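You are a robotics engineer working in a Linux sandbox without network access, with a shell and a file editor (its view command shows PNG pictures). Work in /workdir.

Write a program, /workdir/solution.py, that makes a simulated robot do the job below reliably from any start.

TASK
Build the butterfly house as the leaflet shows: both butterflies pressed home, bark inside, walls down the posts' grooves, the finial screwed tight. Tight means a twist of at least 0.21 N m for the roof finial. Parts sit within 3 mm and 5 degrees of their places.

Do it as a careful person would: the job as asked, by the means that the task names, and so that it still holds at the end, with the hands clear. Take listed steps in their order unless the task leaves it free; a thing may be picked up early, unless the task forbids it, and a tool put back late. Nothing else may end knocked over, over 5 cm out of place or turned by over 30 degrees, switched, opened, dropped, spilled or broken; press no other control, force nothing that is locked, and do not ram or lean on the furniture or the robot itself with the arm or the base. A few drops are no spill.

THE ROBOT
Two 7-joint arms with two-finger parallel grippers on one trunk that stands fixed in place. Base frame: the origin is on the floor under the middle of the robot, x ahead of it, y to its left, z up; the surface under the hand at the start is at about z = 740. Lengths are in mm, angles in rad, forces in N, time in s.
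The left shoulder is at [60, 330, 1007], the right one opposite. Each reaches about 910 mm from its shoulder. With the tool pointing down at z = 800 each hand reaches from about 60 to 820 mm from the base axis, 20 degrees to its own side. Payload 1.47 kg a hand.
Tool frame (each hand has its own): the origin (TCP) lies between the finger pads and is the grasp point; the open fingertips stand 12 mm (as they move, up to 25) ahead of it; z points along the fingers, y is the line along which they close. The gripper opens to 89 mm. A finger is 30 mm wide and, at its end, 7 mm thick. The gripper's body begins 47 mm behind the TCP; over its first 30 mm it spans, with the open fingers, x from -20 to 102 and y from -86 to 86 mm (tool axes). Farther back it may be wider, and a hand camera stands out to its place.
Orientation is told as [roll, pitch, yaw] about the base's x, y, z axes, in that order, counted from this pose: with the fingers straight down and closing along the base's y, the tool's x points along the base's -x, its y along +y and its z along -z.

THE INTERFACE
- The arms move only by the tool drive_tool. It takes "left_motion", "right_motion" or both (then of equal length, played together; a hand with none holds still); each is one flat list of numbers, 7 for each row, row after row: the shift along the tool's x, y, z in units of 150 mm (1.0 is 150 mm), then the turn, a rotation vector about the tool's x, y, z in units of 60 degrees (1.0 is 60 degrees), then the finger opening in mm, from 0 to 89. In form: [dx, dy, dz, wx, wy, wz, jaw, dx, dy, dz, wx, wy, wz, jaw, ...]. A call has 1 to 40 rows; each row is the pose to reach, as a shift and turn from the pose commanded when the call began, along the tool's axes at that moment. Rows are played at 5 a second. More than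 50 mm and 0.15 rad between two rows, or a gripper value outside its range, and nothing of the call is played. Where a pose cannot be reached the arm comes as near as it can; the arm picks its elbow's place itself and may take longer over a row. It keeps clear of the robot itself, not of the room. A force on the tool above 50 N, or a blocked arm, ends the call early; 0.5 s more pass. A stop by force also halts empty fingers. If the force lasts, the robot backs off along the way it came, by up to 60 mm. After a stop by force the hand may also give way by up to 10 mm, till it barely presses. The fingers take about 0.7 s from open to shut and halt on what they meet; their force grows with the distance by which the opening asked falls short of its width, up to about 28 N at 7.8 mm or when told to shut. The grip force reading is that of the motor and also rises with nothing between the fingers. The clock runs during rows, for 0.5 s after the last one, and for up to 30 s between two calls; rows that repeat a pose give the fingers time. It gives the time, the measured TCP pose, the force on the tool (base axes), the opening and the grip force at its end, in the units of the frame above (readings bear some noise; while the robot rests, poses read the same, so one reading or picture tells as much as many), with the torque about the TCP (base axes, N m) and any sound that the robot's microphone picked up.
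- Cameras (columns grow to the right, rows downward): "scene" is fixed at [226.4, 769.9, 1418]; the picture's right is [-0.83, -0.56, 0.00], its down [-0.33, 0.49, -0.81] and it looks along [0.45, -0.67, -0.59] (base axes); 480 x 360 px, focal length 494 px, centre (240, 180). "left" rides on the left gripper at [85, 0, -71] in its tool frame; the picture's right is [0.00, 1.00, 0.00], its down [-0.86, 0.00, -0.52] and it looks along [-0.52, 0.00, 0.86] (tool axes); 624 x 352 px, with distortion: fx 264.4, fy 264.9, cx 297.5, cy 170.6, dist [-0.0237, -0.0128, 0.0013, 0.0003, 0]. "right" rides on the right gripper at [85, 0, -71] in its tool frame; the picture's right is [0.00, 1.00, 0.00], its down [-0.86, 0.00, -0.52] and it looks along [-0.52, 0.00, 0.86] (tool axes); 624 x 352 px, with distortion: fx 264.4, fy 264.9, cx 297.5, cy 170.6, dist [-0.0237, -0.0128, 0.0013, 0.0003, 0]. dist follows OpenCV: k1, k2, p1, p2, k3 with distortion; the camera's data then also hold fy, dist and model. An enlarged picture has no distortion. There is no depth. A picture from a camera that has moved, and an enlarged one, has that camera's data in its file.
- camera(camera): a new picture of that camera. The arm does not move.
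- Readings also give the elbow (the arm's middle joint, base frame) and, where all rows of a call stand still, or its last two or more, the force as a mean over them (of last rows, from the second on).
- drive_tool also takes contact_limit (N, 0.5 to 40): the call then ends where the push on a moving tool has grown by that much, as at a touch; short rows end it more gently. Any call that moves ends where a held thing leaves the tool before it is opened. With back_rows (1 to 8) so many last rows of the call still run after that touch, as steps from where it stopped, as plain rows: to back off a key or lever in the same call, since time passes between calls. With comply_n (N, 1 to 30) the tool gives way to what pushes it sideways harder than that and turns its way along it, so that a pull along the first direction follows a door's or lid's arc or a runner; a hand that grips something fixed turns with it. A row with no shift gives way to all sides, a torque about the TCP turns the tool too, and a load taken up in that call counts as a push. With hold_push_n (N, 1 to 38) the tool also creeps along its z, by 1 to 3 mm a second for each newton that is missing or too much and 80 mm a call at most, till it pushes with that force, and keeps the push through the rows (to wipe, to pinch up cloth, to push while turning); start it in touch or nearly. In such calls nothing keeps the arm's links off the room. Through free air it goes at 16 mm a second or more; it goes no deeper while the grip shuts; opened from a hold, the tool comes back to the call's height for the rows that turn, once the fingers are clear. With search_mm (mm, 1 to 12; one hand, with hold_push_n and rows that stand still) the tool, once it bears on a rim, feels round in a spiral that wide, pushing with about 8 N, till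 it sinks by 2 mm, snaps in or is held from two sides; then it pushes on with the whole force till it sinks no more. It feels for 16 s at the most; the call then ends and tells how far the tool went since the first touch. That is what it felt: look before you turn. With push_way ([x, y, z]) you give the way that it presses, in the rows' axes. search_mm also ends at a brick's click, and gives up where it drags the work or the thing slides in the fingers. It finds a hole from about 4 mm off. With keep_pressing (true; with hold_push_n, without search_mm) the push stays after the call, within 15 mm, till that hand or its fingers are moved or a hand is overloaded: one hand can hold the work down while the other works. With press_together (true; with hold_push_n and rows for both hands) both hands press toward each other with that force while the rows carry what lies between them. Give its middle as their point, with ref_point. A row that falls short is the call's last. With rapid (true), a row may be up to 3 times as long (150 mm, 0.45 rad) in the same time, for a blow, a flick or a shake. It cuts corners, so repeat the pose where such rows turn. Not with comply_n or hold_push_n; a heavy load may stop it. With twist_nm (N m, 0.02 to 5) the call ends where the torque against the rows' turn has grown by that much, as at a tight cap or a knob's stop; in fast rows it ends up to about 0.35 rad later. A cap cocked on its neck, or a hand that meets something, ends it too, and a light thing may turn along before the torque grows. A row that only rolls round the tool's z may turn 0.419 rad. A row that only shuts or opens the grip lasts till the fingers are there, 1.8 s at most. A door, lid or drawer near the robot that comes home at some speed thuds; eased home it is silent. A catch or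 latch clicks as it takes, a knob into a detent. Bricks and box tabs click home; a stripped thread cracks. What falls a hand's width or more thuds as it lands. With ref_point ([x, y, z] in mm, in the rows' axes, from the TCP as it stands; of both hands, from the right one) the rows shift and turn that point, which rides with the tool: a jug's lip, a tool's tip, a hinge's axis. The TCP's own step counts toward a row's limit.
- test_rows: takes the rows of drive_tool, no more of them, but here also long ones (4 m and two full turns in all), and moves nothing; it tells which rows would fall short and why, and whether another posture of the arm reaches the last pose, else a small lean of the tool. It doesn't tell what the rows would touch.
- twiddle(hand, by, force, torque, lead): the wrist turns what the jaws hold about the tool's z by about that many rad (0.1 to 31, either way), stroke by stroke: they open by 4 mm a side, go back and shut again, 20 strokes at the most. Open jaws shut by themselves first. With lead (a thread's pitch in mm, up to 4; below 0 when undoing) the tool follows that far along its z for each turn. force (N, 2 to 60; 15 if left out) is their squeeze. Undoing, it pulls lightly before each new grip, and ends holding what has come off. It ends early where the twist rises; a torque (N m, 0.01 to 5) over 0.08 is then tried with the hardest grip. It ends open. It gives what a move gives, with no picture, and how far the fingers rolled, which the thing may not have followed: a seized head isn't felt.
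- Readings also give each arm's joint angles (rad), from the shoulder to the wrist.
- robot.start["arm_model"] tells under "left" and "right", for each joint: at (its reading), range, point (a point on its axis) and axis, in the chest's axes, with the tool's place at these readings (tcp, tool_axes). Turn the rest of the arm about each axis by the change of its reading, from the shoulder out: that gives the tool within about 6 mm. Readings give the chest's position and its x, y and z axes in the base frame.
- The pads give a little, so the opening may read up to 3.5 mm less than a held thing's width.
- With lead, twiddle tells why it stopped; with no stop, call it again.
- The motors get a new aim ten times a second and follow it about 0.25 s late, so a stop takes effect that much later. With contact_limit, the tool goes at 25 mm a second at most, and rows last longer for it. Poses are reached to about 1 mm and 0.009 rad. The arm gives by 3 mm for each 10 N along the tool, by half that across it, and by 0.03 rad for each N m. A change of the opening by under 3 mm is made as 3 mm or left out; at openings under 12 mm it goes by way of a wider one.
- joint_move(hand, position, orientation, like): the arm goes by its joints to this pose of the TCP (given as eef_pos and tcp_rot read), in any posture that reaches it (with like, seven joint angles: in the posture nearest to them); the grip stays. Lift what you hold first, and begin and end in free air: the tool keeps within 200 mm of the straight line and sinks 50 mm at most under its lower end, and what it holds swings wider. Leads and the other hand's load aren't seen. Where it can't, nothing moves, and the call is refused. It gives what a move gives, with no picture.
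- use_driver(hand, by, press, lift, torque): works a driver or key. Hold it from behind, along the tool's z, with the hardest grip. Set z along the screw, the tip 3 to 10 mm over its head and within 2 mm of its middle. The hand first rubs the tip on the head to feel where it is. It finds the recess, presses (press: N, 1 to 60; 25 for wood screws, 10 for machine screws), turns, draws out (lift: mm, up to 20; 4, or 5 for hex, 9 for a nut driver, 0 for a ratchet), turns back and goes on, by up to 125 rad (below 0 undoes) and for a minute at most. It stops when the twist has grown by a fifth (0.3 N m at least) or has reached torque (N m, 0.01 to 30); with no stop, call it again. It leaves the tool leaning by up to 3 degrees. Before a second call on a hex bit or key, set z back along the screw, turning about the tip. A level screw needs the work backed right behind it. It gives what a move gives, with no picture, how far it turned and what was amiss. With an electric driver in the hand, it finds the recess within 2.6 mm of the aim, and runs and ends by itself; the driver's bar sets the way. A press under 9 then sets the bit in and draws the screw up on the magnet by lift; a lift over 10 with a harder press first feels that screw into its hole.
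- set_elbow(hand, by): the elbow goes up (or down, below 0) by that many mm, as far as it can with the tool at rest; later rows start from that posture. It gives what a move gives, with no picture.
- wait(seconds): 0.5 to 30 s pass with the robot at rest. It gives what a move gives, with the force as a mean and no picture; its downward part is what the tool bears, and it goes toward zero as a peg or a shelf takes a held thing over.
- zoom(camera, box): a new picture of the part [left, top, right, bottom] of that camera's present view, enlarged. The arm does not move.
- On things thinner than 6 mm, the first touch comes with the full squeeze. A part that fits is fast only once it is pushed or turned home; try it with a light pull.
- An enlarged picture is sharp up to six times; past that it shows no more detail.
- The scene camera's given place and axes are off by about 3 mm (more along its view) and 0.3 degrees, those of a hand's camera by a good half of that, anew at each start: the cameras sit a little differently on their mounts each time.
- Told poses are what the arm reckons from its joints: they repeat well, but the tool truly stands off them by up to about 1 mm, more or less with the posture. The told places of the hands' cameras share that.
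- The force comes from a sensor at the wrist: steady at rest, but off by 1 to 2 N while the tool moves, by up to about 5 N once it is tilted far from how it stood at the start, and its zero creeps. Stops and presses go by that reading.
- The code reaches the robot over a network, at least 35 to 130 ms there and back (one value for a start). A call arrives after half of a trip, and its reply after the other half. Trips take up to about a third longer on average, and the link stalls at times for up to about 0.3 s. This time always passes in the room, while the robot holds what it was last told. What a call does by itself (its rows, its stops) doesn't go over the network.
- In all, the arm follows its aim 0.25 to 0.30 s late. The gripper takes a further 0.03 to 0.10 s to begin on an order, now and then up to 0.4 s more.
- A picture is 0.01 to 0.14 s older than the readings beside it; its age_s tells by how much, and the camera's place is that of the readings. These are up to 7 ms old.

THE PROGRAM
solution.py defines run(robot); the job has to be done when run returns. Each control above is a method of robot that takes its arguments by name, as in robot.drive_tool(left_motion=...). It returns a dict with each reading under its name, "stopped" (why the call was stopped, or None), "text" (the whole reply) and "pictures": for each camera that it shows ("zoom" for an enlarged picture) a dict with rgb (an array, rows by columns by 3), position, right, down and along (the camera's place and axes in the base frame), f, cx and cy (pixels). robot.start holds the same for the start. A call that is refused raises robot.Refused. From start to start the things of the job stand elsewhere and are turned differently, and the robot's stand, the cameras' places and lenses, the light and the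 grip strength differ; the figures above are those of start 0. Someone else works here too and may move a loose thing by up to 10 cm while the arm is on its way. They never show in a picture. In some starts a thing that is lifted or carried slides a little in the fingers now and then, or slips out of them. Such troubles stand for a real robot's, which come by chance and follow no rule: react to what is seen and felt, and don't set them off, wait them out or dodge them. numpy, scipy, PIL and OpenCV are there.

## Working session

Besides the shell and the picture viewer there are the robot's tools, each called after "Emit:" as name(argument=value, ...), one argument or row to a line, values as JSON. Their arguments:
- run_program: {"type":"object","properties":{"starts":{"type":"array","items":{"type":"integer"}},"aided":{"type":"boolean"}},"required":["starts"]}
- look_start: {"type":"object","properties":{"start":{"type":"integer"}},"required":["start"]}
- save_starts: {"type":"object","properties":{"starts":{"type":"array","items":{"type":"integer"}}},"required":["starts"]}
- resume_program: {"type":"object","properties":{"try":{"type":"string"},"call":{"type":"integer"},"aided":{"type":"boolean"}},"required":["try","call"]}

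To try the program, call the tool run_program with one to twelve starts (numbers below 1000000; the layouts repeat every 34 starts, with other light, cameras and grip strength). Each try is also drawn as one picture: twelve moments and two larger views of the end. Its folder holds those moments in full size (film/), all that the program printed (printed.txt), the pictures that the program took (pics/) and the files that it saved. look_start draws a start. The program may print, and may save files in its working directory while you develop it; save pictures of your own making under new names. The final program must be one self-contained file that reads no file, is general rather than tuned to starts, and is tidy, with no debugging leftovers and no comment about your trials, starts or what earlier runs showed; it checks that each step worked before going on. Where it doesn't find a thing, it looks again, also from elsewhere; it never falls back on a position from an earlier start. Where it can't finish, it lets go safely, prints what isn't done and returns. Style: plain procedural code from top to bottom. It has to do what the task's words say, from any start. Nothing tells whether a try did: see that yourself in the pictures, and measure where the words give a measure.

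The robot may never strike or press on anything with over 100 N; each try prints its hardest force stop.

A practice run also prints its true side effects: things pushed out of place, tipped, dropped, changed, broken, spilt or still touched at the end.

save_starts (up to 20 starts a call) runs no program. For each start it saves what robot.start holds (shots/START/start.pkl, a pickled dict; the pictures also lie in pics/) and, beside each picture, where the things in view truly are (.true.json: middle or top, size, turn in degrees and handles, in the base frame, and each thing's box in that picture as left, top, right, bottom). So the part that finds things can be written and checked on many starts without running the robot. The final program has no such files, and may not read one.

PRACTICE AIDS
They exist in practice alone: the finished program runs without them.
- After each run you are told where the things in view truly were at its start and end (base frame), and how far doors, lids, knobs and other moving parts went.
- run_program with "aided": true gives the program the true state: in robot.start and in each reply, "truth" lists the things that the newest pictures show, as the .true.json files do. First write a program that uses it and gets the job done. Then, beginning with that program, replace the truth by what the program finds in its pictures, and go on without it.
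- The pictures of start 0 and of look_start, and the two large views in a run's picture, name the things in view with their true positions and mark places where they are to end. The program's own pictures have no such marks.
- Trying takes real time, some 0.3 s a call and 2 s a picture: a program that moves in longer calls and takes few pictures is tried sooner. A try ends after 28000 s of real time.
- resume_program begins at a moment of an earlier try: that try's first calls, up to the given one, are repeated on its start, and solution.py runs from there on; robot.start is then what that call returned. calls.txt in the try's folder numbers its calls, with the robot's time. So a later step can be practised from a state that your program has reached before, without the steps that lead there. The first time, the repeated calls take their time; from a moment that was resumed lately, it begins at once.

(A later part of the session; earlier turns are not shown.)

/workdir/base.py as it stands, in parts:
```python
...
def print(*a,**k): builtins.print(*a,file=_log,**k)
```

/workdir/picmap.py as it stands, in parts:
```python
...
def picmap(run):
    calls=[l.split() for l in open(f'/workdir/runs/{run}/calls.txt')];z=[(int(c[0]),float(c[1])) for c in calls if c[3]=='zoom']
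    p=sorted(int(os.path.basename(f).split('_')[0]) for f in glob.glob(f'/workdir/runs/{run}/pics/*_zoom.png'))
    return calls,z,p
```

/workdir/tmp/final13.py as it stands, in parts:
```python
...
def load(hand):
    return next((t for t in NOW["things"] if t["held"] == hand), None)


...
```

Emit:
run_program(
  starts=[68,69,70,71,72,73,74,75,76,77,78,79],
)

```text
start 68: the program ran to its end; ended at 1612 s after 1126 calls; force stops 0; side effects: none; picture: runs/037_start68/film.png
truly, at the start (base frame, mm): butterfly house floor middle [570.0, 90.0, 862.0], turned 115.0 degrees; grooved corner post middle [531.0, 421.0, 829.0], turned 94.0 degrees; grooved corner post middle [534.0, 371.0, 829.0], turned 94.0 degrees; grooved corner post middle [538.0, 321.0, 829.0], turned -176.0 degrees; grooved corner post middle [541.0, 271.0, 829.0], turned -176.0 degrees; plain back wall middle [828.0, 392.0, 821.0], turned -112.0 degrees; one-slot side wall middle [735.0, 429.0, 821.0], turned -112.0 degrees; one-slot side wall middle [790.0, 295.0, 821.0], turned -112.0 degrees; three-slot front wall middle [697.0, 332.0, 821.0], turned -112.0 degrees; bark strip middle [510.0, -65.0, 810.0], turned -90.0 degrees; bark strip middle [510.0, -115.0, 810.0], turned -90.0 degrees; butterfly house roof middle [773.0, -149.0, 774.0], turned -22.0 degrees; copper nectar cup middle [440.0, -141.0, 754.0], turned 152.0 degrees; roof finial middle [436.0, -60.0, 754.0], turned -103.0 degrees; orange stem butterfly middle [624.0, -358.0, 752.0], turned -104.0 degrees; blue stem butterfly middle [510.0, -359.0, 752.0], turned -152.0 degrees
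truly, at the end (base frame, mm): butterfly house floor middle [571.0, 93.0, 862.0], turned 114.0 degrees; grooved corner post middle [519.0, 20.0, 829.0], turned 24.0 degrees; grooved corner post middle [481.0, 102.0, 829.0], turned -65.0 degrees; grooved corner post middle [564.0, 139.0, 829.0], turned -156.0 degrees; grooved corner post middle [601.0, 58.0, 829.0], turned 114.0 degrees; plain back wall middle [500.0, 60.0, 835.0], turned -65.0 degrees; one-slot side wall middle [560.0, 39.0, 835.0], turned -155.0 degrees; one-slot side wall middle [522.0, 120.0, 835.0], turned -156.0 degrees; three-slot front wall middle [582.0, 98.0, 835.0], turned -65.0 degrees; bark strip middle [534.0, 97.0, 810.0], turned -65.0 degrees; bark strip middle [550.0, 62.0, 810.0], turned -65.0 degrees; butterfly house roof middle [541.0, 80.0, 937.0], turned 25.0 degrees; copper nectar cup middle [631.0, 120.0, 762.0], turned -158.0 degrees; roof finial middle [541.0, 80.0, 992.0], turned 106.0 degrees; orange stem butterfly middle [659.0, 76.0, 779.0], turned 114.0 degrees; blue stem butterfly middle [616.0, 171.0, 779.0], turned 115.0 degrees
the finial is not where it was; trying again
The butterfly house is built.

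start 69: the program ran to its end; ended at 1604 s after 1198 calls; force stops 0; side effects: none; picture: runs/037_start69/film.png
truly, at the start (base frame, mm): butterfly house floor middle [672.0, 60.0, 862.0], turned 90.0 degrees; grooved corner post middle [476.0, 302.0, 829.0], turned 104.0 degrees; grooved corner post middle [487.0, 254.0, 829.0], turned 104.0 degrees; grooved corner post middle [499.0, 205.0, 829.0], turned -166.0 degrees; grooved corner post middle [511.0, 156.0, 829.0], turned -166.0 degrees; plain back wall middle [822.0, 311.0, 821.0], turned -108.0 degrees; one-slot side wall middle [727.0, 342.0, 821.0], turned -108.0 degrees; one-slot side wall middle [789.0, 212.0, 821.0], turned -108.0 degrees; three-slot front wall middle [694.0, 243.0, 821.0], turned -108.0 degrees; bark strip middle [495.0, -27.0, 810.0], turned -102.0 degrees; bark strip middle [485.0, -76.0, 810.0], turned -102.0 degrees; butterfly house roof middle [700.0, -100.0, 774.0], turned -90.0 degrees; copper nectar cup middle [811.0, -202.0, 754.0], turned -87.0 degrees; roof finial middle [529.0, 67.0, 754.0], turned 64.0 degrees; orange stem butterfly middle [576.0, -229.0, 752.0], turned 80.0 degrees; blue stem butterfly middle [700.0, -262.0, 752.0], turned -123.0 degrees
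truly, at the end (base frame, mm): butterfly house floor middle [631.0, 69.0, 862.0], turned 110.0 degrees; grooved corner post middle [658.0, 31.0, 829.0], turned 111.0 degrees; grooved corner post middle [573.0, 1.0, 829.0], turned 20.0 degrees; grooved corner post middle [543.0, 85.0, 829.0], turned -71.0 degrees; grooved corner post middle [628.0, 115.0, 829.0], turned -161.0 degrees; plain back wall middle [558.0, 42.0, 835.0], turned -70.0 degrees; one-slot side wall middle [616.0, 16.0, 835.0], turned -161.0 degrees; one-slot side wall middle [586.0, 101.0, 835.0], turned -160.0 degrees; three-slot front wall middle [642.0, 73.0, 835.0], turned -71.0 degrees; bark strip middle [593.0, 76.0, 810.0], turned 110.0 degrees; bark strip middle [607.0, 40.0, 810.0], turned -71.0 degrees; butterfly house roof middle [600.0, 58.0, 937.0], turned -160.0 degrees; copper nectar cup middle [693.0, 91.0, 762.0], turned 159.0 degrees; roof finial middle [600.0, 58.0, 992.0], turned -169.0 degrees; orange stem butterfly middle [718.0, 44.0, 779.0], turned 110.0 degrees; blue stem butterfly middle [683.0, 142.0, 779.0], turned 108.0 degrees
the finial is not where it was; trying again
The butterfly house is built.

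start 70: the program ran to its end; ended at 1561 s after 1109 calls; force stops 0; side effects: none; picture: runs/037_start70/film.png
truly, at the start (base frame, mm): butterfly house floor middle [738.0, -106.0, 862.0], turned 177.0 degrees; grooved corner post middle [556.0, 257.0, 829.0], turned 85.0 degrees; grooved corner post middle [551.0, 207.0, 829.0], turned 85.0 degrees; grooved corner post middle [547.0, 157.0, 829.0], turned 175.0 degrees; grooved corner post middle [542.0, 107.0, 829.0], turned 175.0 degrees; plain back wall middle [819.0, 198.0, 821.0], turned -92.0 degrees; one-slot side wall middle [719.0, 202.0, 821.0], turned -92.0 degrees; one-slot side wall middle [815.0, 94.0, 821.0], turned -92.0 degrees; three-slot front wall middle [715.0, 98.0, 821.0], turned -92.0 degrees; bark strip middle [470.0, -274.0, 810.0], turned -87.0 degrees; bark strip middle [473.0, -324.0, 810.0], turned -87.0 degrees; butterfly house roof middle [734.0, -333.0, 774.0], turned -93.0 degrees; copper nectar cup middle [462.0, -105.0, 754.0], turned -57.0 degrees; roof finial middle [596.0, -526.0, 754.0], turned -16.0 degrees; orange stem butterfly middle [620.0, -417.0, 752.0], turned -110.0 degrees; blue stem butterfly middle [600.0, -197.0, 752.0], turned -16.0 degrees
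truly, at the end (base frame, mm): butterfly house floor middle [596.0, -82.0, 862.0], turned 89.0 degrees; grooved corner post middle [517.0, -126.0, 829.0], turned -1.0 degrees; grooved corner post middle [519.0, -36.0, 829.0], turned -91.0 degrees; grooved corner post middle [609.0, -37.0, 829.0], turned 179.0 degrees; grooved corner post middle [607.0, -127.0, 829.0], turned 89.0 degrees; plain back wall middle [518.0, -81.0, 835.0], turned -91.0 degrees; one-slot side wall middle [563.0, -126.0, 835.0], turned -1.0 degrees; one-slot side wall middle [563.0, -36.0, 835.0], turned 179.0 degrees; three-slot front wall middle [608.0, -83.0, 835.0], turned -91.0 degrees; bark strip middle [563.0, -62.0, 810.0], turned -91.0 degrees; bark strip middle [562.0, -100.0, 810.0], turned -91.0 degrees; butterfly house roof middle [563.0, -82.0, 937.0], turned 89.0 degrees; copper nectar cup middle [661.0, -83.0, 762.0], turned -97.0 degrees; roof finial middle [563.0, -81.0, 992.0], turned -46.0 degrees; orange stem butterfly middle [668.0, -135.0, 779.0], turned 90.0 degrees; blue stem butterfly middle [669.0, -31.0, 779.0], turned 90.0 degrees
The butterfly house is built.

start 71: the program ran to its end; ended at 1528 s after 1181 calls; force stops 0; side effects: none; picture: runs/037_start71/film.png
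truly, at the start (base frame, mm): butterfly house floor middle [561.0, 122.0, 862.0], turned 84.0 degrees; grooved corner post middle [505.0, 471.0, 829.0], turned 106.0 degrees; grooved corner post middle [518.0, 423.0, 829.0], turned 106.0 degrees; grooved corner post middle [532.0, 374.0, 829.0], turned -164.0 degrees; grooved corner post middle [545.0, 326.0, 829.0], turned -164.0 degrees; plain back wall middle [762.0, 433.0, 821.0], turned -60.0 degrees; one-slot side wall middle [675.0, 383.0, 821.0], turned -60.0 degrees; one-slot side wall middle [814.0, 343.0, 821.0], turned -60.0 degrees; three-slot front wall middle [727.0, 293.0, 821.0], turned -60.0 degrees; bark strip middle [510.0, -65.0, 810.0], turned -90.0 degrees; bark strip middle [510.0, -115.0, 810.0], turned -90.0 degrees; butterfly house roof middle [687.0, -94.0, 774.0], turned -175.0 degrees; copper nectar cup middle [580.0, -337.0, 754.0], turned 9.0 degrees; roof finial middle [747.0, -262.0, 754.0], turned -157.0 degrees; orange stem butterfly middle [607.0, -232.0, 752.0], turned -31.0 degrees; blue stem butterfly middle [783.0, -342.0, 752.0], turned -50.0 degrees
truly, at the end (base frame, mm): butterfly house floor middle [560.0, 130.0, 862.0], turned 83.0 degrees; grooved corner post middle [567.0, 84.0, 829.0], turned 83.0 degrees; grooved corner post middle [477.0, 95.0, 829.0], turned -6.0 degrees; grooved corner post middle [488.0, 184.0, 829.0], turned -97.0 degrees; grooved corner post middle [578.0, 173.0, 829.0], turned 174.0 degrees; one-slot side wall middle [522.0, 90.0, 835.0], turned -7.0 degrees; one-slot side wall middle [533.0, 179.0, 835.0], turned 172.0 degrees; three-slot front wall middle [572.0, 128.0, 835.0], turned -97.0 degrees; bark strip middle [529.0,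 154.0, 810.0], turned -97.0 degrees; bark strip middle [525.0, 116.0, 810.0], turned -97.0 degrees; butterfly house roof middle [527.0, 135.0, 937.0], turned 173.0 degrees; copper nectar cup middle [624.0, 123.0, 762.0], turned -81.0 degrees; roof finial middle [527.0, 134.0, 992.0], turned 20.0 degrees; orange stem butterfly middle [626.0, 70.0, 779.0], turned 83.0 degrees; blue stem butterfly middle [639.0, 173.0, 779.0], turned 83.0 degrees; post rack middle [524.0, 398.0, 750.0], turned -74.0 degrees
the bark would not go in; trying again
the bark slipped out of the fingers; trying again
The butterfly house is built.

start 72: the program ran to its end; ended at 1710 s after 1239 calls; force stops 0; side effects: none; picture: runs/037_start72/film.png
truly, at the start (base frame, mm): butterfly house floor middle [665.0, 47.0, 862.0], turned 83.0 degrees; grooved corner post middle [523.0, 347.0, 829.0], turned 64.0 degrees; grooved corner post middle [501.0, 302.0, 829.0], turned 64.0 degrees; grooved corner post middle [479.0, 257.0, 829.0], turned 154.0 degrees; grooved corner post middle [457.0, 212.0, 829.0], turned 154.0 degrees; plain back wall middle [762.0, 317.0, 821.0], turned -114.0 degrees; one-slot side wall middle [670.0, 358.0, 821.0], turned -114.0 degrees; one-slot side wall middle [720.0, 222.0, 821.0], turned -114.0 degrees; three-slot front wall middle [628.0, 262.0, 821.0], turned -114.0 degrees; bark strip middle [476.0, -167.0, 810.0], turned -91.0 degrees; bark strip middle [475.0, -217.0, 810.0], turned -91.0 degrees; butterfly house roof middle [671.0, -236.0, 774.0], turned 21.0 degrees; copper nectar cup middle [770.0, -371.0, 754.0], turned -3.0 degrees; roof finial middle [574.0, -413.0, 754.0], turned 122.0 degrees; orange stem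 butterfly middle [445.0, -79.0, 752.0], turned 144.0 degrees; blue stem butterfly middle [465.0, -379.0, 764.0], turned -12.0 degrees
truly, at the end (base frame, mm): butterfly house floor middle [565.0, 40.0, 862.0], turned 89.0 degrees; grooved corner post middle [486.0, -3.0, 829.0], turned -2.0 degrees; grooved corner post middle [488.0, 86.0, 829.0], turned -91.0 degrees; grooved corner post middle [576.0, -5.0, 829.0], turned 89.0 degrees; grooved corner post middle [578.0, 85.0, 829.0], turned 179.0 degrees; plain back wall middle [487.0, 41.0, 835.0], turned -91.0 degrees; one-slot side wall middle [533.0, 85.0, 835.0], turned 179.0 degrees; one-slot side wall middle [531.0, -4.0, 835.0], turned -2.0 degrees; three-slot front wall middle [577.0, 39.0, 835.0], turned -92.0 degrees; bark strip middle [532.0, 60.0, 810.0], turned -91.0 degrees; bark strip middle [532.0, 22.0, 810.0], turned -91.0 degrees; butterfly house roof middle [532.0, 41.0, 937.0], turned -2.0 degrees; copper nectar cup middle [630.0, 39.0, 762.0], turned 12.0 degrees; roof finial middle [532.0, 41.0, 992.0], turned -29.0 degrees; orange stem butterfly middle [637.0, -14.0, 779.0], turned 88.0 degrees; blue stem butterfly middle [639.0, 90.0, 779.0], turned 89.0 degrees
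the floor is not where it was; trying again
the arm stopped on its way; trying again
the post slipped out of the fingers; trying again
The butterfly house is built.

start 73: the program ran to its end; ended at 1500 s after 1077 calls; force stops 0; side effects: none; picture: runs/037_start73/film.png
truly, at the start (base frame, mm): butterfly house floor middle [652.0, 61.0, 862.0], turned -90.0 degrees; grooved corner post middle [632.0, 418.0, 829.0], turned 70.0 degrees; grooved corner post middle [615.0, 371.0, 829.0], turned 70.0 degrees; grooved corner post middle [598.0, 324.0, 829.0], turned 160.0 degrees; grooved corner post middle [582.0, 277.0, 829.0], turned 160.0 degrees; plain back wall middle [830.0, 379.0, 821.0], turned -58.0 degrees; one-slot side wall middle [745.0, 326.0, 821.0], turned -58.0 degrees; one-slot side wall middle [885.0, 291.0, 821.0], turned -58.0 degrees; three-slot front wall middle [800.0, 238.0, 821.0], turned -58.0 degrees; bark strip middle [560.0, -65.0, 810.0], turned -90.0 degrees; bark strip middle [560.0, -115.0, 810.0], turned -90.0 degrees; butterfly house roof middle [750.0, -100.0, 774.0], turned -90.0 degrees; copper nectar cup middle [643.0, -103.0, 754.0], turned 83.0 degrees; roof finial middle [634.0, -263.0, 754.0], turned 95.0 degrees; orange stem butterfly middle [672.0, -375.0, 752.0], turned -84.0 degrees; blue stem butterfly middle [734.0, -261.0, 752.0], turned -132.0 degrees
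truly, at the end (base frame, mm): butterfly house floor middle [546.0, 87.0, 862.0], turned 90.0 degrees; grooved corner post middle [467.0, 43.0, 829.0], turned 0.0 degrees; grooved corner post middle [558.0, 132.0, 829.0], turned 180.0 degrees; grooved corner post middle [468.0, 133.0, 829.0], turned -91.0 degrees; grooved corner post middle [558.0, 42.0, 829.0], turned 90.0 degrees; plain back wall middle [467.0, 87.0, 835.0], turned -90.0 degrees; one-slot side wall middle [513.0, 43.0, 835.0], turned 0.0 degrees; one-slot side wall middle [513.0, 132.0, 835.0], turned 180.0 degrees; bark strip middle [512.0, 107.0, 810.0], turned -90.0 degrees; bark strip middle [512.0, 69.0, 810.0], turned -90.0 degrees; butterfly house roof middle [513.0, 87.0, 937.0], turned 0.0 degrees; copper nectar cup middle [610.0, 87.0, 762.0], turned 73.0 degrees; roof finial middle [513.0, 87.0, 992.0], turned 114.0 degrees; orange stem butterfly middle [618.0, 35.0, 779.0], turned 90.0 degrees; blue stem butterfly middle [619.0, 139.0, 779.0], turned 91.0 degrees; post rack middle [607.0, 348.0, 750.0], turned -110.0 degrees
The butterfly house is built.

start 74: the program ran to its end; ended at 2341 s after 1960 calls; force stops 0; side effects: none; picture: runs/037_start74/film.png
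truly, at the start (base frame, mm): butterfly house floor middle [722.0, -81.0, 862.0], turned 90.0 degrees; grooved corner post middle [527.0, 272.0, 829.0], turned 85.0 degrees; grooved corner post middle [523.0, 222.0, 829.0], turned 85.0 degrees; grooved corner post middle [519.0, 172.0, 829.0], turned 175.0 degrees; grooved corner post middle [515.0, 122.0, 829.0], turned 175.0 degrees; plain back wall middle [746.0, 206.0, 821.0], turned -113.0 degrees; one-slot side wall middle [654.0, 245.0, 821.0], turned -113.0 degrees; one-slot side wall middle [704.0, 110.0, 821.0], turned -113.0 degrees; three-slot front wall middle [613.0, 150.0, 821.0], turned -113.0 degrees; bark strip middle [571.0, -213.0, 810.0], turned -101.0 degrees; bark strip middle [561.0, -262.0, 810.0], turned -101.0 degrees; butterfly house roof middle [700.0, -300.0, 774.0], turned -90.0 degrees; copper nectar cup middle [829.0, -212.0, 754.0], turned 143.0 degrees; roof finial middle [779.0, -454.0, 754.0], turned -124.0 degrees; orange stem butterfly middle [607.0, -537.0, 752.0], turned -10.0 degrees; blue stem butterfly middle [550.0, -54.0, 752.0], turned 16.0 degrees
truly, at the end (base frame, mm): butterfly house floor middle [564.0, -68.0, 862.0], turned 89.0 degrees; grooved corner post middle [575.0, -113.0, 829.0], turned 89.0 degrees; grooved corner post middle [485.0, -112.0, 829.0], turned -1.0 degrees; grooved corner post middle [487.0, -22.0, 829.0], turned -91.0 degrees; grooved corner post middle [577.0, -23.0, 829.0], turned 179.0 degrees; plain back wall middle [486.0, -67.0, 835.0], turned -91.0 degrees; one-slot side wall middle [530.0, -112.0, 835.0], turned -1.0 degrees; one-slot side wall middle [531.0, -22.0, 835.0], turned 179.0 degrees; three-slot front wall middle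 [576.0, -69.0, 835.0], turned 89.0 degrees; bark strip middle [530.0, -86.0, 810.0], turned 88.0 degrees; bark strip middle [531.0, -48.0, 810.0], turned 89.0 degrees; butterfly house roof middle [531.0, -67.0, 937.0], turned -91.0 degrees; copper nectar cup middle [628.0, -69.0, 762.0], turned 130.0 degrees; roof finial middle [531.0, -67.0, 992.0], turned -100.0 degrees; orange stem butterfly middle [636.0, -121.0, 779.0], turned 89.0 degrees; blue stem butterfly middle [638.0, -17.0, 779.0], turned 90.0 degrees
the arm stopped on its way; trying again
the cup slipped out of the fingers; trying again
The butterfly house is built.

start 75: the program ran to its end; ended at 1609 s after 1188 calls; force stops 0; side effects: none; picture: runs/037_start75/film.png
truly, at the start (base frame, mm): butterfly house floor middle [733.0, 97.0, 862.0], turned -173.0 degrees; grooved corner post middle [457.0, 412.0, 829.0], turned 104.0 degrees; grooved corner post middle [469.0, 363.0, 829.0], turned 104.0 degrees; grooved corner post middle [481.0, 314.0, 829.0], turned -166.0 degrees; grooved corner post middle [493.0, 266.0, 829.0], turned -166.0 degrees; plain back wall middle [703.0, 425.0, 821.0], turned -69.0 degrees; one-slot side wall middle [609.0, 388.0, 821.0], turned -69.0 degrees; one-slot side wall middle [740.0, 328.0, 821.0], turned -69.0 degrees; three-slot front wall middle [647.0, 292.0, 821.0], turned -69.0 degrees; bark strip middle [510.0, -65.0, 810.0], turned -90.0 degrees; bark strip middle [510.0, -115.0, 810.0], turned -90.0 degrees; butterfly house roof middle [706.0, -139.0, 774.0], turned 162.0 degrees; copper nectar cup middle [751.0, -341.0, 754.0], turned 8.0 degrees; roof finial middle [445.0, 112.0, 754.0], turned -47.0 degrees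; orange stem butterfly middle [435.0, -233.0, 752.0], turned 155.0 degrees; blue stem butterfly middle [574.0, 100.0, 752.0], turned 25.0 degrees
truly, at the end (base frame, mm): butterfly house floor middle [584.0, 103.0, 862.0], turned 89.0 degrees; grooved corner post middle [596.0, 58.0, 829.0], turned 90.0 degrees; grooved corner post middle [506.0, 59.0, 829.0], turned -1.0 degrees; grooved corner post middle [507.0, 149.0, 829.0], turned -91.0 degrees; grooved corner post middle [597.0, 148.0, 829.0], turned 179.0 degrees; plain back wall middle [506.0, 105.0, 835.0], turned -91.0 degrees; one-slot side wall middle [551.0, 58.0, 835.0], turned -1.0 degrees; one-slot side wall middle [552.0, 148.0, 835.0], turned 178.0 degrees; three-slot front wall middle [596.0, 103.0, 835.0], turned -91.0 degrees; bark strip middle [551.0, 84.0, 810.0], turned 89.0 degrees; bark strip middle [552.0, 122.0, 810.0], turned -91.0 degrees; butterfly house roof middle [552.0, 104.0, 937.0], turned 180.0 degrees; copper nectar cup middle [650.0, 102.0, 762.0], turned 15.0 degrees; roof finial middle [551.0, 103.0, 992.0], turned 9.0 degrees; orange stem butterfly middle [657.0, 50.0, 779.0], turned 91.0 degrees; blue stem butterfly middle [658.0, 154.0, 779.0], turned 90.0 degrees
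The butterfly house is built.

start 76: the program ran to its end; ended at 1778 s after 1255 calls; force stops 0; side effects: none; picture: runs/037_start76/film.png
truly, at the start (base frame, mm): butterfly house floor middle [670.0, -1.0, 862.0], turned -88.0 degrees; grooved corner post middle [519.0, 282.0, 829.0], turned 93.0 degrees; grooved corner post middle [522.0, 232.0, 829.0], turned 93.0 degrees; grooved corner post middle [524.0, 182.0, 829.0], turned -177.0 degrees; grooved corner post middle [527.0, 132.0, 829.0], turned -177.0 degrees; plain back wall middle [774.0, 292.0, 821.0], turned -62.0 degrees; one-slot side wall middle [686.0, 246.0, 821.0], turned -62.0 degrees; one-slot side wall middle [822.0, 200.0, 821.0], turned -62.0 degrees; three-slot front wall middle [734.0, 154.0, 821.0], turned -62.0 degrees; bark strip middle [474.0, -189.0, 810.0], turned -85.0 degrees; bark strip middle [479.0, -239.0, 810.0], turned -85.0 degrees; butterfly house roof middle [700.0, -239.0, 774.0], turned 7.0 degrees; copper nectar cup middle [563.0, -444.0, 754.0], turned 59.0 degrees; roof finial middle [485.0, -103.0, 754.0], turned -158.0 degrees; orange stem butterfly middle [597.0, -167.0, 752.0], turned -90.0 degrees; blue stem butterfly middle [526.0, -2.0, 752.0], turned -172.0 degrees
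truly, at the end (base frame, mm): butterfly house floor middle [515.0, 9.0, 862.0], turned -90.0 degrees; grooved corner post middle [593.0, 53.0, 829.0], turned -178.0 degrees; grooved corner post middle [593.0, -37.0, 829.0], turned 88.0 degrees; grooved corner post middle [503.0, 54.0, 829.0], turned -90.0 degrees; grooved corner post middle [503.0, -36.0, 829.0], turned 0.0 degrees; plain back wall middle [593.0, 8.0, 835.0], turned -91.0 degrees; one-slot side wall middle [548.0, -36.0, 835.0], turned 0.0 degrees; one-slot side wall middle [549.0, 53.0, 835.0], turned 179.0 degrees; three-slot front wall middle [503.0, 10.0, 835.0], turned -91.0 degrees; bark strip middle [548.0, -10.0, 810.0], turned 90.0 degrees; bark strip middle [549.0, 27.0, 810.0], turned -90.0 degrees; butterfly house roof middle [548.0, 8.0, 937.0], turned 0.0 degrees; copper nectar cup middle [451.0, 10.0, 762.0], turned 77.0 degrees; roof finial middle [548.0, 8.0, 992.0], turned -27.0 degrees; orange stem butterfly middle [443.0, 61.0, 779.0], turned -90.0 degrees; blue stem butterfly middle [442.0, -43.0, 779.0], turned -90.0 degrees
the arm stopped on its way; trying again
the blue butterfly slipped out of the fingers; trying again
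the arm stopped on its way; trying again
the bark slipped out of the fingers; trying again
there is no free way; trying again
no part can be brought to its seat; trying again
The butterfly house is built.

start 77: the program ran to its end; ended at 1648 s after 1756 calls; force stops 0; side effects: none; picture: runs/037_start77/film.png
truly, at the start (base frame, mm): butterfly house floor middle [631.0, 36.0, 862.0], turned -83.0 degrees; grooved corner post middle [457.0, 340.0, 829.0], turned 113.0 degrees; grooved corner post middle [476.0, 293.0, 829.0], turned 113.0 degrees; grooved corner post middle [495.0, 247.0, 829.0], turned -157.0 degrees; grooved corner post middle [514.0, 201.0, 829.0], turned -157.0 degrees; plain back wall middle [812.0, 304.0, 821.0], turned -90.0 degrees; one-slot side wall middle [712.0, 305.0, 821.0], turned -90.0 degrees; one-slot side wall middle [811.0, 200.0, 821.0], turned -90.0 degrees; three-slot front wall middle [711.0, 201.0, 821.0], turned -90.0 degrees; bark strip middle [510.0, -165.0, 810.0], turned -90.0 degrees; bark strip middle [510.0, -215.0, 810.0], turned -90.0 degrees; butterfly house roof middle [690.0, -191.0, 774.0], turned 93.0 degrees; copper nectar cup middle [654.0, -324.0, 754.0], turned 40.0 degrees; roof finial middle [772.0, -421.0, 754.0], turned 95.0 degrees; orange stem butterfly middle [467.0, -36.0, 752.0], turned -39.0 degrees; blue stem butterfly middle [542.0, -445.0, 752.0], turned -106.0 degrees
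truly, at the end (base frame, mm): butterfly house floor middle [518.0, 24.0, 862.0], turned -90.0 degrees; grooved corner post middle [596.0, -21.0, 829.0], turned 90.0 degrees; grooved corner post middle [506.0, -21.0, 830.0], turned 0.0 degrees; grooved corner post middle [506.0, 69.0, 829.0], turned -91.0 degrees; grooved corner post middle [596.0, 69.0, 829.0], turned 179.0 degrees; plain back wall middle [596.0, 24.0, 835.0], turned -90.0 degrees; one-slot side wall middle [551.0, -21.0, 835.0], turned 180.0 degrees; one-slot side wall middle [551.0, 69.0, 835.0], turned 179.0 degrees; three-slot front wall middle [506.0, 25.0, 835.0], turned -90.0 degrees; bark strip middle [551.0, 43.0, 810.0], turned -90.0 degrees; bark strip middle [552.0, 5.0, 810.0], turned 90.0 degrees; butterfly house roof middle [551.0, 24.0, 938.0], turned 90.0 degrees; copper nectar cup middle [453.0, 24.0, 762.0], turned -23.0 degrees; roof finial middle [664.0, -234.0, 752.0], turned 107.0 degrees; orange stem butterfly middle [445.0, 76.0, 779.0], turned -90.0 degrees; blue stem butterfly middle [445.0, -28.0, 779.0], turned -90.0 degrees
the floor is not where it was; trying again
the arm stopped on its way; trying again
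the side wall slipped out of the fingers; trying again
the arm stopped on its way; trying again
the finial slipped out of the fingers; trying again
the finial does not sit in the fingers as it should; trying again
the finial has to be brought to its place anew; trying again
no part can be brought to its seat; trying again
no part can be brought to its seat; trying again
no part can be brought to its seat; trying again
no part can be brought to its seat; trying again
no part can be brought to its seat; trying again
no part can be brought to its seat; trying again
no part can be brought to its seat; trying again
no part can be brought to its seat; trying again
no part can be brought to its seat; trying again
Not done: finial

start 78: the program ran to its end; ended at 1453 s after 1044 calls; force stops 0; side effects: none; picture: runs/037_start78/film.png
truly, at the start (base frame, mm): butterfly house floor middle [560.0, 51.0, 862.0], turned 122.0 degrees; grooved corner post middle [514.0, 381.0, 829.0], turned 77.0 degrees; grooved corner post middle [503.0, 332.0, 829.0], turned 77.0 degrees; grooved corner post middle [491.0, 284.0, 829.0], turned 167.0 degrees; grooved corner post middle [480.0, 235.0, 829.0], turned 167.0 degrees; plain back wall middle [703.0, 369.0, 821.0], turned -84.0 degrees; one-slot side wall middle [603.0, 357.0, 821.0], turned -84.0 degrees; one-slot side wall middle [714.0, 265.0, 821.0], turned -84.0 degrees; three-slot front wall middle [615.0, 254.0, 821.0], turned -84.0 degrees; bark strip middle [535.0, -130.0, 810.0], turned -106.0 degrees; bark strip middle [521.0, -178.0, 810.0], turned -106.0 degrees; butterfly house roof middle [677.0, -186.0, 774.0], turned -84.0 degrees; copper nectar cup middle [765.0, -323.0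, 754.0], turned -152.0 degrees; roof finial middle [805.0, -197.0, 754.0], turned -10.0 degrees; orange stem butterfly middle [743.0, -6.0, 752.0], turned 141.0 degrees; blue stem butterfly middle [648.0, -382.0, 752.0], turned -81.0 degrees
truly, at the end (base frame, mm): butterfly house floor middle [561.0, 51.0, 862.0], turned 122.0 degrees; grooved corner post middle [519.0, -28.0, 829.0], turned 32.0 degrees; grooved corner post middle [471.0, 48.0, 829.0], turned -58.0 degrees; grooved corner post middle [547.0, 96.0, 829.0], turned -149.0 degrees; grooved corner post middle [594.0, 19.0, 829.0], turned 122.0 degrees; plain back wall middle [495.0, 9.0, 835.0], turned 122.0 degrees; one-slot side wall middle [557.0, -4.0, 835.0], turned -147.0 degrees; one-slot side wall middle [508.0, 72.0, 835.0], turned -148.0 degrees; three-slot front wall middle [570.0, 58.0, 835.0], turned 122.0 degrees; bark strip middle [523.0, 50.0, 810.0], turned 122.0 degrees; butterfly house roof middle [533.0, 34.0, 937.0], turned -58.0 degrees; copper nectar cup middle [616.0, 85.0, 762.0], turned -91.0 degrees; roof finial middle [533.0, 34.0, 992.0], turned 146.0 degrees; orange stem butterfly middle [650.0, 46.0, 779.0], turned 122.0 degrees; blue stem butterfly middle [595.0, 134.0, 779.0], turned 122.0 degrees; post rack middle [497.0, 308.0, 750.0], turned -103.0 degrees
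The butterfly house is built.

start 79: the program ran to its end; ended at 1814 s after 1386 calls; force stops 0; side effects: none; picture: runs/037_start79/film.png
truly, at the start (base frame, mm): butterfly house floor middle [688.0, 72.0, 862.0], turned -177.0 degrees; grooved corner post middle [544.0, 318.0, 829.0], turned 59.0 degrees; grooved corner post middle [518.0, 275.0, 829.0], turned 59.0 degrees; grooved corner post middle [492.0, 232.0, 829.0], turned 149.0 degrees; grooved corner post middle [466.0, 190.0, 829.0], turned 149.0 degrees; plain back wall middle [815.0, 383.0, 821.0], turned -63.0 degrees; one-slot side wall middle [726.0, 338.0, 821.0], turned -63.0 degrees; one-slot side wall middle [862.0, 291.0, 821.0], turned -63.0 degrees; three-slot front wall middle [773.0, 245.0, 821.0], turned -63.0 degrees; bark strip middle [518.0, -135.0, 810.0], turned -89.0 degrees; bark strip middle [518.0, -185.0, 810.0], turned -89.0 degrees; butterfly house roof middle [661.0, -192.0, 774.0], turned 77.0 degrees; copper nectar cup middle [749.0, -344.0, 754.0], turned 78.0 degrees; roof finial middle [533.0, -59.0, 754.0], turned -94.0 degrees; orange stem butterfly middle [458.0, 56.0, 752.0], turned 134.0 degrees; blue stem butterfly middle [629.0, -367.0, 752.0], turned 80.0 degrees
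truly, at the end (base frame, mm): butterfly house floor middle [615.0, 53.0, 862.0], turned 88.0 degrees; grooved corner post middle [535.0, 10.0, 829.0], turned -2.0 degrees; grooved corner post middle [628.0, 97.0, 829.0], turned 178.0 degrees; grooved corner post middle [538.0, 101.0, 829.0], turned -92.0 degrees; grooved corner post middle [625.0, 7.0, 829.0], turned 88.0 degrees; plain back wall middle [537.0, 56.0, 835.0], turned -92.0 degrees; one-slot side wall middle [580.0, 9.0, 835.0], turned -2.0 degrees; one-slot side wall middle [584.0, 99.0, 835.0], turned 177.0 degrees; three-slot front wall middle [627.0, 52.0, 835.0], turned -92.0 degrees; bark strip middle [582.0, 73.0, 810.0], turned -92.0 degrees; bark strip middle [581.0, 35.0, 810.0], turned -92.0 degrees; butterfly house roof middle [582.0, 55.0, 937.0], turned 88.0 degrees; copper nectar cup middle [680.0, 51.0, 762.0], turned -107.0 degrees; roof finial middle [582.0, 54.0, 992.0], turned -87.0 degrees; orange stem butterfly middle [686.0, -2.0, 779.0], turned 88.0 degrees; blue stem butterfly middle [689.0, 102.0, 779.0], turned 88.0 degrees
the fingers did not get hold of the blue butterfly; trying again
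the arm stopped on its way; trying again
the arm stopped on its way; trying again
the post slipped out of the fingers; trying again
The butterfly house is built.
```

```bash
cd /workdir; cat strip.py picmap.py barktime.py; ls runs/037_start71 runs/037_start71/film; for s in 71 73 77 78; do ls runs/037_start$s/pics | wc -l; done
```

```text
import sys,cv2,numpy as np,json
from picmap import picmap
def strip(run,wanted,cols=4,w=400):
    calls,z,p=picmap(run);ims=[]
    for n in wanted:
        k=min(range(len(z)),key=lambda i:abs(z[i][0]-n));f=f'/workdir/runs/{run}/pics/{p[k-len(z)+len(p)] if len(p)!=len(z) else p[k]:03d}_zoom'
        im=cv2.resize(cv2.imread(f+'.png'),(w,w*350//624),interpolation=cv2.INTER_AREA);j=json.load(open(f+'.json'))
        cv2.putText(im,f"{z[k][0]} {z[k][1]:.0f}s {np.round(j['position']).astype(int).tolist()}",(3,14),0,.45,(0,0,255),1);ims.append(im)
    ims+=[ims[0]*0]*(-len(ims)%cols);cv2.imwrite('/workdir/tmp/a.png',np.vstack([np.hstack(ims[i:i+cols]) for i in range(0,len(ims),cols)]));print(len(z),len(p))
if __name__=='__main__': strip(sys.argv[1],[int(a) for a in sys.argv[2:]])
import glob,os
def picmap(run):
    calls=[l.split() for l in open(f'/workdir/runs/{run}/calls.txt')];z=[(int(c[0]),float(c[1])) for c in calls if c[3]=='zoom']
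    p=sorted(int(os.path.basename(f).split('_')[0]) for f in glob.glob(f'/workdir/runs/{run}/pics/*_zoom.png'))
    return calls,z,p
"barktime.py RUN x y yaw FIRST [LAST]: floor pose and the barks' lean in the saved pictures, tracked backwards from the end"
import sys,glob,os
from dev import *
from picmap import picmap
run=sys.argv[1];x,y,yaw=map(float,sys.argv[2:5]);first=int(sys.argv[5]);last=int(sys.argv[6]) if len(sys.argv)>6 else 9999
F=yawed(yaw,(x,y,740));calls,z,p=picmap(run);m=dict(zip(p,z));seen=None
for n in p:
    if not first<=n<=last: continue
    v=V(f'runs/{run}/pics/{n:03d}_zoom');o=[]
    for sx in (-19,19):
        T=F@yawed(90,(sx,0,8));px,d=project(v,at(T,[(0,0,125),(0,0,60)]))
        if not in_picture(v,px,10).all() or d.min()<50: o.append('-');continue
        q=[fit_edges(SHAPES['bark'],turned(T,F[:3,1]*a*DEG,T[:3,3]),doubt(1.5,.7,.7,.5),[v],[],searches=2)['match'] for a in (0,6,-6)]
        k=int(np.argmax(q));o.append('%+d'%(0,6,-6)[k] if q[k]>.6 and q[k]>sorted(q)[1]+.15 else '?')
    if any(len(q)>1 for q in o): print(f'{n}@{m[n][1]:.0f}:',*o,end=' | ')
runs/037_start71:
calls.txt
film
film.png
pics
printed.txt
solution.py

runs/037_start71/film:
00_0s.png
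01_67s.png
02_105s.png
03_172s.png
04_237s.png
05_369s.png
06_508s.png
07_734s.png
08_862s.png
09_1062s.png
10_1243s.png
11_1528s.png
820
678
1794
652
```

View /workdir/runs/037_start77/film.png

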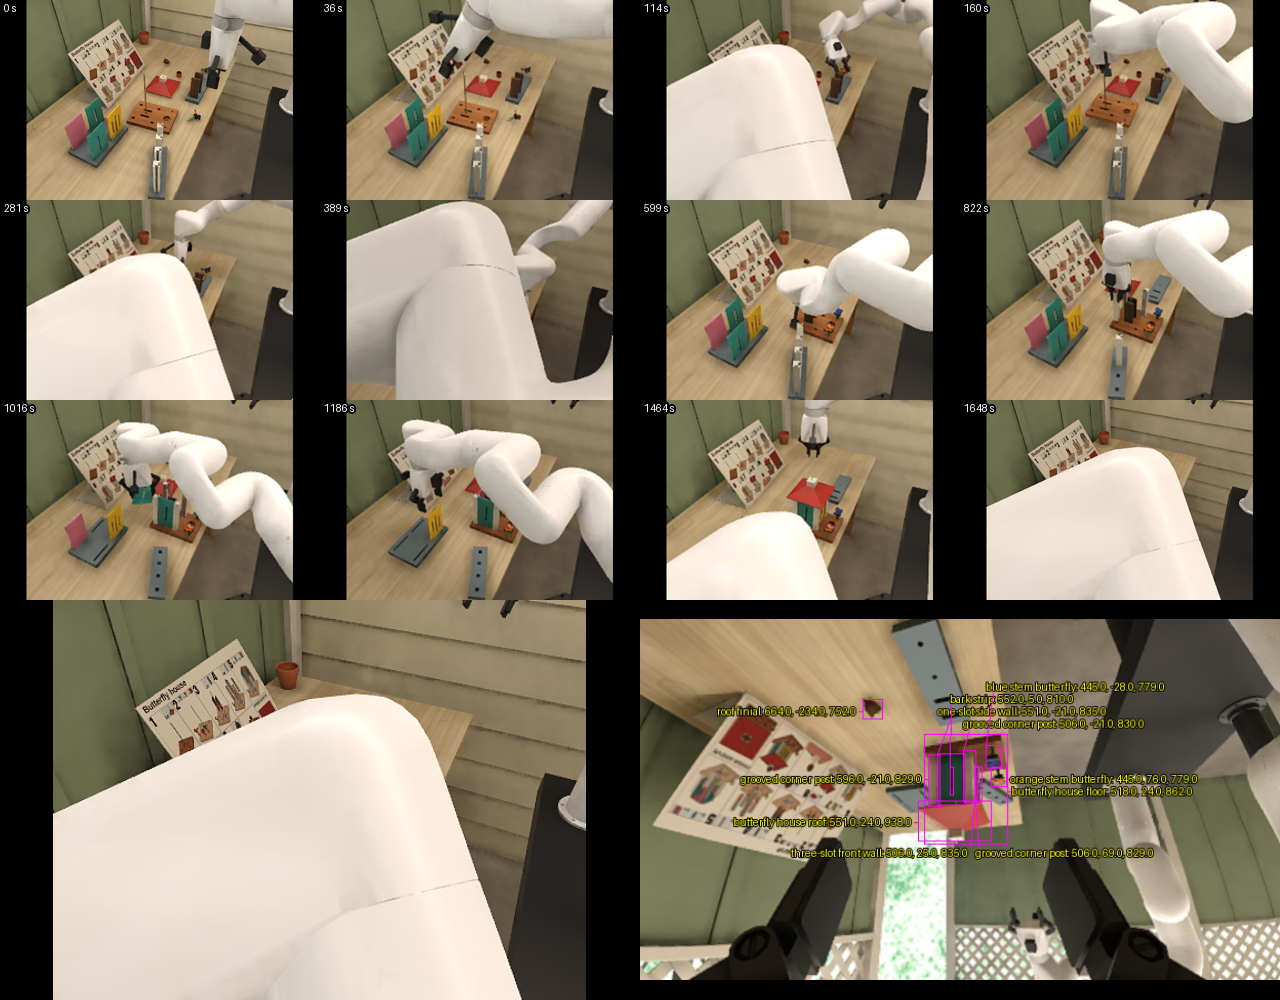

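```bash
cd /workdir; awk '$2>1440' runs/037_start77/calls.txt | awk '{k=$4; if(k==p){n++} else {if(p!="")printf "%s@%d:%s x%d | ", f,t,substr(p,1,5),n; n=1; f=$1; t=$2}; p=k} END{print f,p,n}' | cut -c1-3500; cat src/e_find.py | sed -n 215,415p
```

```text
1265@1440:drive x1 | 1266@1442:joint x2 | 1268@1445:wait x1 | 1269@1445:zoom x1 | 1270@1446:drive x1 | 1271@1447:wait x1 | 1272@1450:drive x5 | 1277@1458:wait x1 | 1278@1458:zoom x1 | 1279@1460:drive x1 | 1280@1461:wait x1 | 1281@1461:zoom x1 | 1282@1463:drive x3 | 1285@1467:joint x2 | 1287@1470:wait x1 | 1288@1470:zoom x2 | 1290@1471:drive x1 | 1291@1472:wait x1 | 1292@1472:zoom x3 | 1295@1477:joint x1 | 1296@1478:wait x1 | 1297@1478:zoom x6 | 1303@1480:joint x1 | 1304@1483:drive x4 | 1308@1491:joint x2 | 1310@1493:wait x1 | 1311@1493:zoom x2 | 1313@1494:drive x1 | 1314@1495:wait x1 | 1315@1495:zoom x4 | 1319@1501:joint x1 | 1320@1503:wait x1 | 1321@1503:zoom x6 | 1327@1506:joint x1 | 1328@1507:wait x1 | 1329@1507:zoom x2 | 1331@1511:drive x2 | 1333@1513:wait x1 | 1334@1513:zoom x1 | 1335@1518:drive x1 | 1336@1519:wait x1 | 1337@1519:zoom x2 | 1339@1524:drive x6 | 1345@1534:joint x3 | 1348@1539:wait x1 | 1349@1539:zoom x45 | 1394@1551:joint x2 | 1396@1554:wait x1 | 1397@1554:zoom x2 | 1399@1557:joint x4 | 1403@1565:wait x1 | 1404@1565:zoom x4 | 1408@1576:joint x2 | 1410@1579:wait x1 | 1411@1579:zoom x344 | 1755 joint_move 2
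def base_at(thing, T):
    """The rack or house in whose seat a part is at this pose, or None."""
    for base, seat in seats_for(thing):
        off = at(inv(base["pose"] @ seat), alike(thing["kind"], T, base["pose"] @ seat)[:3, 3])
        highest = 125 if thing["kind"] in WALLS and base["kind"] == "floor" else 13
        if norm(off[:2]) < 6 and -7 < off[2] < highest and abs(T[2, 2]) > 0.98:
            return base
    return None


def settle_in(thing, T):
    """Notes a thing's pose, and the seat that it is in."""
    base = base_at(thing, T)
    seat_in(thing, base, alike(thing["kind"], T, base["pose"]) if base and T[2, 2] < 0 else T)


def fit_at(thing, model, T, flat, shift, views, known):
    """Fits a thing near a pose. A fit that floats in the air or sticks in another thing counts for less."""
    errors = level_errors(thing, model, T, shift) if flat else loose_errors(model, T, shift)
    fit = dict(fit_edges(model, T, errors, views, known, searches=2), flat=flat)
    if thing["kind"] not in SEATS and not base_at(thing, fit["pose"]):
        others = obstacles(thing, *members(thing), *things_of("leaflet"))
        fit["match"] -= 0.025 * max(0, abs(clearance(placed(fit["pose"], part_balls(thing["kind"])), others)) - 4)
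    return fit


def fit_spot(thing, model, guess, views, cameras, known):
    """The best fit of a thing about a guessed pose. The less convincing that is, the more poses are tried."""
    kind, middle, fits = thing["kind"], at(guess[1], model["middle"]), []
    for count in (6 if kind in SMALL else 2, 8, 8):
        here = [c for c in candidates(thing, model, views[:cameras], known)
                if norm(at(c[1], model["middle"]) - middle) < 0.4 * model["size"]]
        if fits:
            rivals = [(T, flat, 3 if flat else 6) for _, T, flat in here[:count] + [c for c in here if base_at(thing, c[1])][:2]]
        else:
            rivals = [(U, flat, shift) for _, T, flat in [c for c in here if c[0] > 0.7 * here[0][0]][:count] + [guess]
                      for U in twins(kind, T) for shift in (3, 8)[:1 + (kind in BIG)]]
        fits += [fit_at(thing, model, *rival, views, known) for rival in rivals]
        best = best_fit(fits)
        if best["match"] < 0.9:
            fits += [fit_at(thing, model, U, best["flat"], 3, views, known) for U in twins(kind, best["pose"])]
            fits += [fit_at(thing, model, best["pose"], False, shift, views, known) for shift in (2, 4, 6) if kind not in BIG]
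        if not 0.3 < best_fit(fits)["match"] < (0.7 if kind in SMALL else 0.8) or kind in SEATS:
            break
    return best_fit(fits)


def find(thing, views, leniency):
    """Looks for a thing in overviews from where the hands stand, and checks the likely places in enlarged views."""
    kind, model, known = thing["kind"], model_of(thing), blockers(thing, *members(thing))
    ranked = candidates(thing, model, views, known)
    for _ in range(4):
        if thing["pose"] is not None or not ranked or ranked[0][0] < 0.08:
            return
        guess, middle = ranked[0], at(ranked[0][1], model["middle"])
        ranked = [c for c in ranked if norm(at(c[1], model["middle"]) - middle) > 0.3 * model["size"]]
        hands = sorted((hand for hand in HANDS if sees(hand, middle)), key=lambda hand: -norm(tool(hand)[:3, 3] - middle))
        close = [view for hand in hands for view in close_views(hand, kind, guess[1])[:1 + (hand == hands[-1])]]
        if close:
            fit = fit_spot(thing, model, guess, close, len(hands), known)
            if fit["match"] + leniency > (0.55 if kind in BIG else 0.63 if kind in SMALL else 0.7) and fit["length"] > 150 \
                    and has_its_colour(thing, fit["pose"], close[:len(hands)], known, 0.3 if kind in ("cup", *LONG) else -0.1):
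                settle_in(thing, fit["pose"])


def check_stock(rack):
    """Looks at each part that a rack should hold, and at how it is turned."""
    hand = min(HANDS, key=lambda h: norm(at(tool(h), CAMERA[:3, 3]) - rack["pose"][:3, 3]))
    for thing in members(rack):
        kind, known = thing["kind"], blockers(thing)
        views = close_views(hand, kind, thing["pose"])
        fit = best_fit(fit_edges(SHAPES[kind], T, doubt(1.2, 1.5, 1.5, 0.7), views, known, searches=2)
                       for T in twins(kind, thing["pose"]))
        if fit["match"] > 0.45 and has_its_colour(thing, fit["pose"], views[:1], known, -0.1):
            seat_in(thing, rack, fit["pose"])
        else:
            lose(thing)


def overview(hand):
    """A view of the bench from a hand; the first one also gauges the camera and the light."""
    if hand not in NOW["gauged"] and not load(hand):
        error = mount_error(take_view(hand, (130, 200, 470, 352)))
        if error is not None:
            NOW["mount"][hand] = error
            NOW["gauged"].add(hand)
    view = take_view(hand, (45, 0, 555, 288))
    if hand not in NOW["wood"]:
        bench = np.array(list(itertools.product(range(430, 850, 10), range(-550, 550, 10), [TABLE])))
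        pixels = project(view, bench)[0]
        x, y = pixels[in_picture(view, pixels) & ~hidden(bench, view["eye"], view["blockers"])].astype(int).T
        NOW["wood"][hand] = np.median(view["smooth"][y, x], axis=0)
    return view


def is_fixed(thing):
    return thing["done"] and thing["kind"] in ("finial", *BUTTERFLIES)


def lost():
    return [t for t in NOW["things"] if t["pose"] is None and t["base"] is None and not t["held"]]


def look_for_lost():
    """Checks what is known, then looks over the bench from more and more places until every thing is found."""
    for number, (x, y, heading, lean) in enumerate(STATIONS):
        if number and not lost():
            break
        hands = [hand for hand in HANDS if not load(hand) or number > 1]
        for hand in hands:
            if not load(hand) and NOW["gap"][hand] < 89:
                set_gap(hand, 89)
            rise(hand)
        for hand in sorted(hands, key=lambda h: SIDE[h] * tool(h)[1, 3]) * 2:
            station = leaning((x, SIDE[hand] * y, 1150), SIDE[hand] * heading, lean, 180)
            with contextlib.suppress(Trouble):
                if load(hand):
                    park(hand)
                elif apart(tool(hand), station)[0] > 10:
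                    go_to(hand, station)
        views = [overview(hand) for hand in HANDS]
        for thing in NOW["things"] if number == 0 else ():
            settled = is_fixed(thing) or thing["done"] and any(map(load, HANDS))
            if thing["pose"] is not None and not (thing["held"] or thing["kind"] == "leaflet" or settled):
                if is_gone(thing, sorted(HANDS, key=lambda hand: norm((tool(hand) - thing["pose"])[:3, 3]))):
                    lose(thing)
        for thing in NOW["things"]:
            if any(thing is t for t in lost()):
                find(thing, views, 0.02 * number)
                if thing["kind"] in SEATS and thing["pose"] is not None:
                    check_stock(thing)
    return not lost()


# ---------------------------------------------------------------- keeping track of things

def at_rest(thing):
    """A thing's noted pose, made to agree with what it rests on; and whether it rests flat or in a seat."""
    kind, T = thing["kind"], thing["pose"]
    if thing["base"]:
        return at_rest(thing["base"])[0] @ thing["seat"], True
    up = T[:3, :3] @ np.rint(T[2, :3])
    tilt = np.arccos(T[2, 2].clip(-1, 1)) / DEG
    square = tilt < 3 or kind in LONG and unit(up)[2] > np.cos(3 * DEG) and norm(up) < 1.1
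    U = turned(T, np.cross(up, Z), at(T, SHAPES[kind]["middle"] * (tilt >= 3))) if square else T
    height = at(U, SHAPES[kind]["corners"])[:, 2].min() - TABLE
    if abs(height) < 4 + square and (square or kind in SMALL and any(abs(tilt - rest[0]) < 4 for rest in RESTS[kind])):
        return shifted(U, -height * Z), True
    return T, False


def fit_anew(thing, views, shifts):
    """The best fit of a thing near its noted pose, of those that are tried with these standard errors."""
    model, known = model_of(thing), blockers(thing, *members(thing))
    T, flat = at_rest(thing)
    fits = []
    for shift in shifts:
        if not fits or fits[0]["match"] < 0.8:
            errors = level_errors(thing, model, T, shift) if flat else loose_errors(model, T, shift)
            fits.append(fit_edges(model, T, errors, views, known, searches=2))
    return max(fits, key=lambda fit: fit["match"] + 0.03 * (fit is fits[0]))


def refit(thing, views):
    """Notes a thing's pose anew. Tells whether it is there."""
    fit = fit_anew(thing, views, (2, 6))
    if fit["match"] > 0.5:
        seat_in(thing, thing["base"], fit["pose"])
    return fit["match"] > 0.5


def is_as_noted(thing, views):
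    """Whether a part is turned as noted and not like one of its twins. The pose of a better twin is noted."""
    kind = thing["kind"]
    rivals = twins(kind, thing["pose"]) if kind not in BIG else []
    fits = [fit_edges(SHAPES[kind], T, doubt(1, 1, 1), views, blockers(thing), searches=1) for T in rivals if len(rivals) > 1]
    if fits and best_fit(fits)["match"] > fits[0]["match"] + 0.02:
        seat_in(thing, thing["base"], best_fit(fits)["pose"])
        return False
    return True


def is_gone(thing, hands):
    """Whether a thing has left its noted place, as far as these hands can see. A small shift is just noted."""
    gone = False
    for hand in hands:
        if sees(hand, at(thing["pose"], SHAPES[thing["kind"]]["skin"].mean(0))):
            fit = fit_anew(thing, close_views(hand, thing["kind"], thing["pose"])[:1], (3,))
            if fit["length"] > 200 and fit["match"] > 0.5:
                if not thing["base"] and apart(fit["pose"], thing["pose"])[0] > 6:
                    set_pose(thing, fit["pose"])
                return False
            gone = gone or fit["length"] > 300 and fit["match"] < (0.3 if thing["base"] else 0.45)
    return gone


def check_ahead(hand, things):
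    for thing in things:
        if is_gone(thing, (OTHER[hand], hand)):
            lose(thing)
            raise Trouble(f"the {thing['kind']} is not where it was")
```

```bash
cd /workdir; cat > t39.py <<'EOF'
import sys,json,cv2,numpy as np
from picmap import picmap
ims=[]
for run,xy in (('037_start71',(527,134)),('037_start73',(513,87)),('037_start78',(533,34))):
    calls,z,p=picmap(run);c=[]
    for (n,t),k in zip(z,p):
        j=json.load(open(f'runs/{run}/pics/{k:03d}_zoom.json'))
        if np.hypot(j['position'][0]-xy[0],j['position'][1]-xy[1])<60 and j['position'][2]>1130: c.append((n,t,k,j['f']))
    print(run,len(z),len(p),[(n,round(t),round(f)) for n,t,k,f in c])
EOF
python t39.py
```

```text
037_start71 407 407 [(475, 520, 495), (476, 520, 1087), (490, 545, 496), (491, 545, 1085), (604, 675, 494), (605, 675, 1083), (832, 937, 432), (833, 937, 1194), (834, 937, 698), (878, 989, 635), (879, 989, 1298), (880, 990, 884), (884, 993, 679), (885, 993, 1337), (886, 993, 846), (926, 1046, 540), (927, 1046, 1259), (928, 1046, 550), (932, 1050, 577), (933, 1050, 1262), (934, 1050, 519), (997, 1122, 496), (998, 1122, 1085), (999, 1123, 494), (1000, 1123, 1083)]
037_start73 336 336 [(411, 527, 475), (412, 527, 1040), (481, 603, 475), (482, 603, 1043), (920, 1122, 475), (921, 1122, 1040), (922, 1123, 474), (923, 1123, 1042), (944, 1155, 350), (945, 1155, 276), (949, 1159, 350), (950, 1159, 277), (965, 1179, 407), (966, 1179, 813)]
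037_start78 323 323 [(352, 436, 632), (353, 436, 1381), (415, 509, 629), (416, 510, 1372), (697, 846, 426), (698, 846, 1192), (699, 846, 697), (801, 971, 428), (802, 971, 1197), (803, 971, 556), (829, 1002, 479), (830, 1002, 1050), (831, 1003, 480), (832, 1003, 1054)]
```

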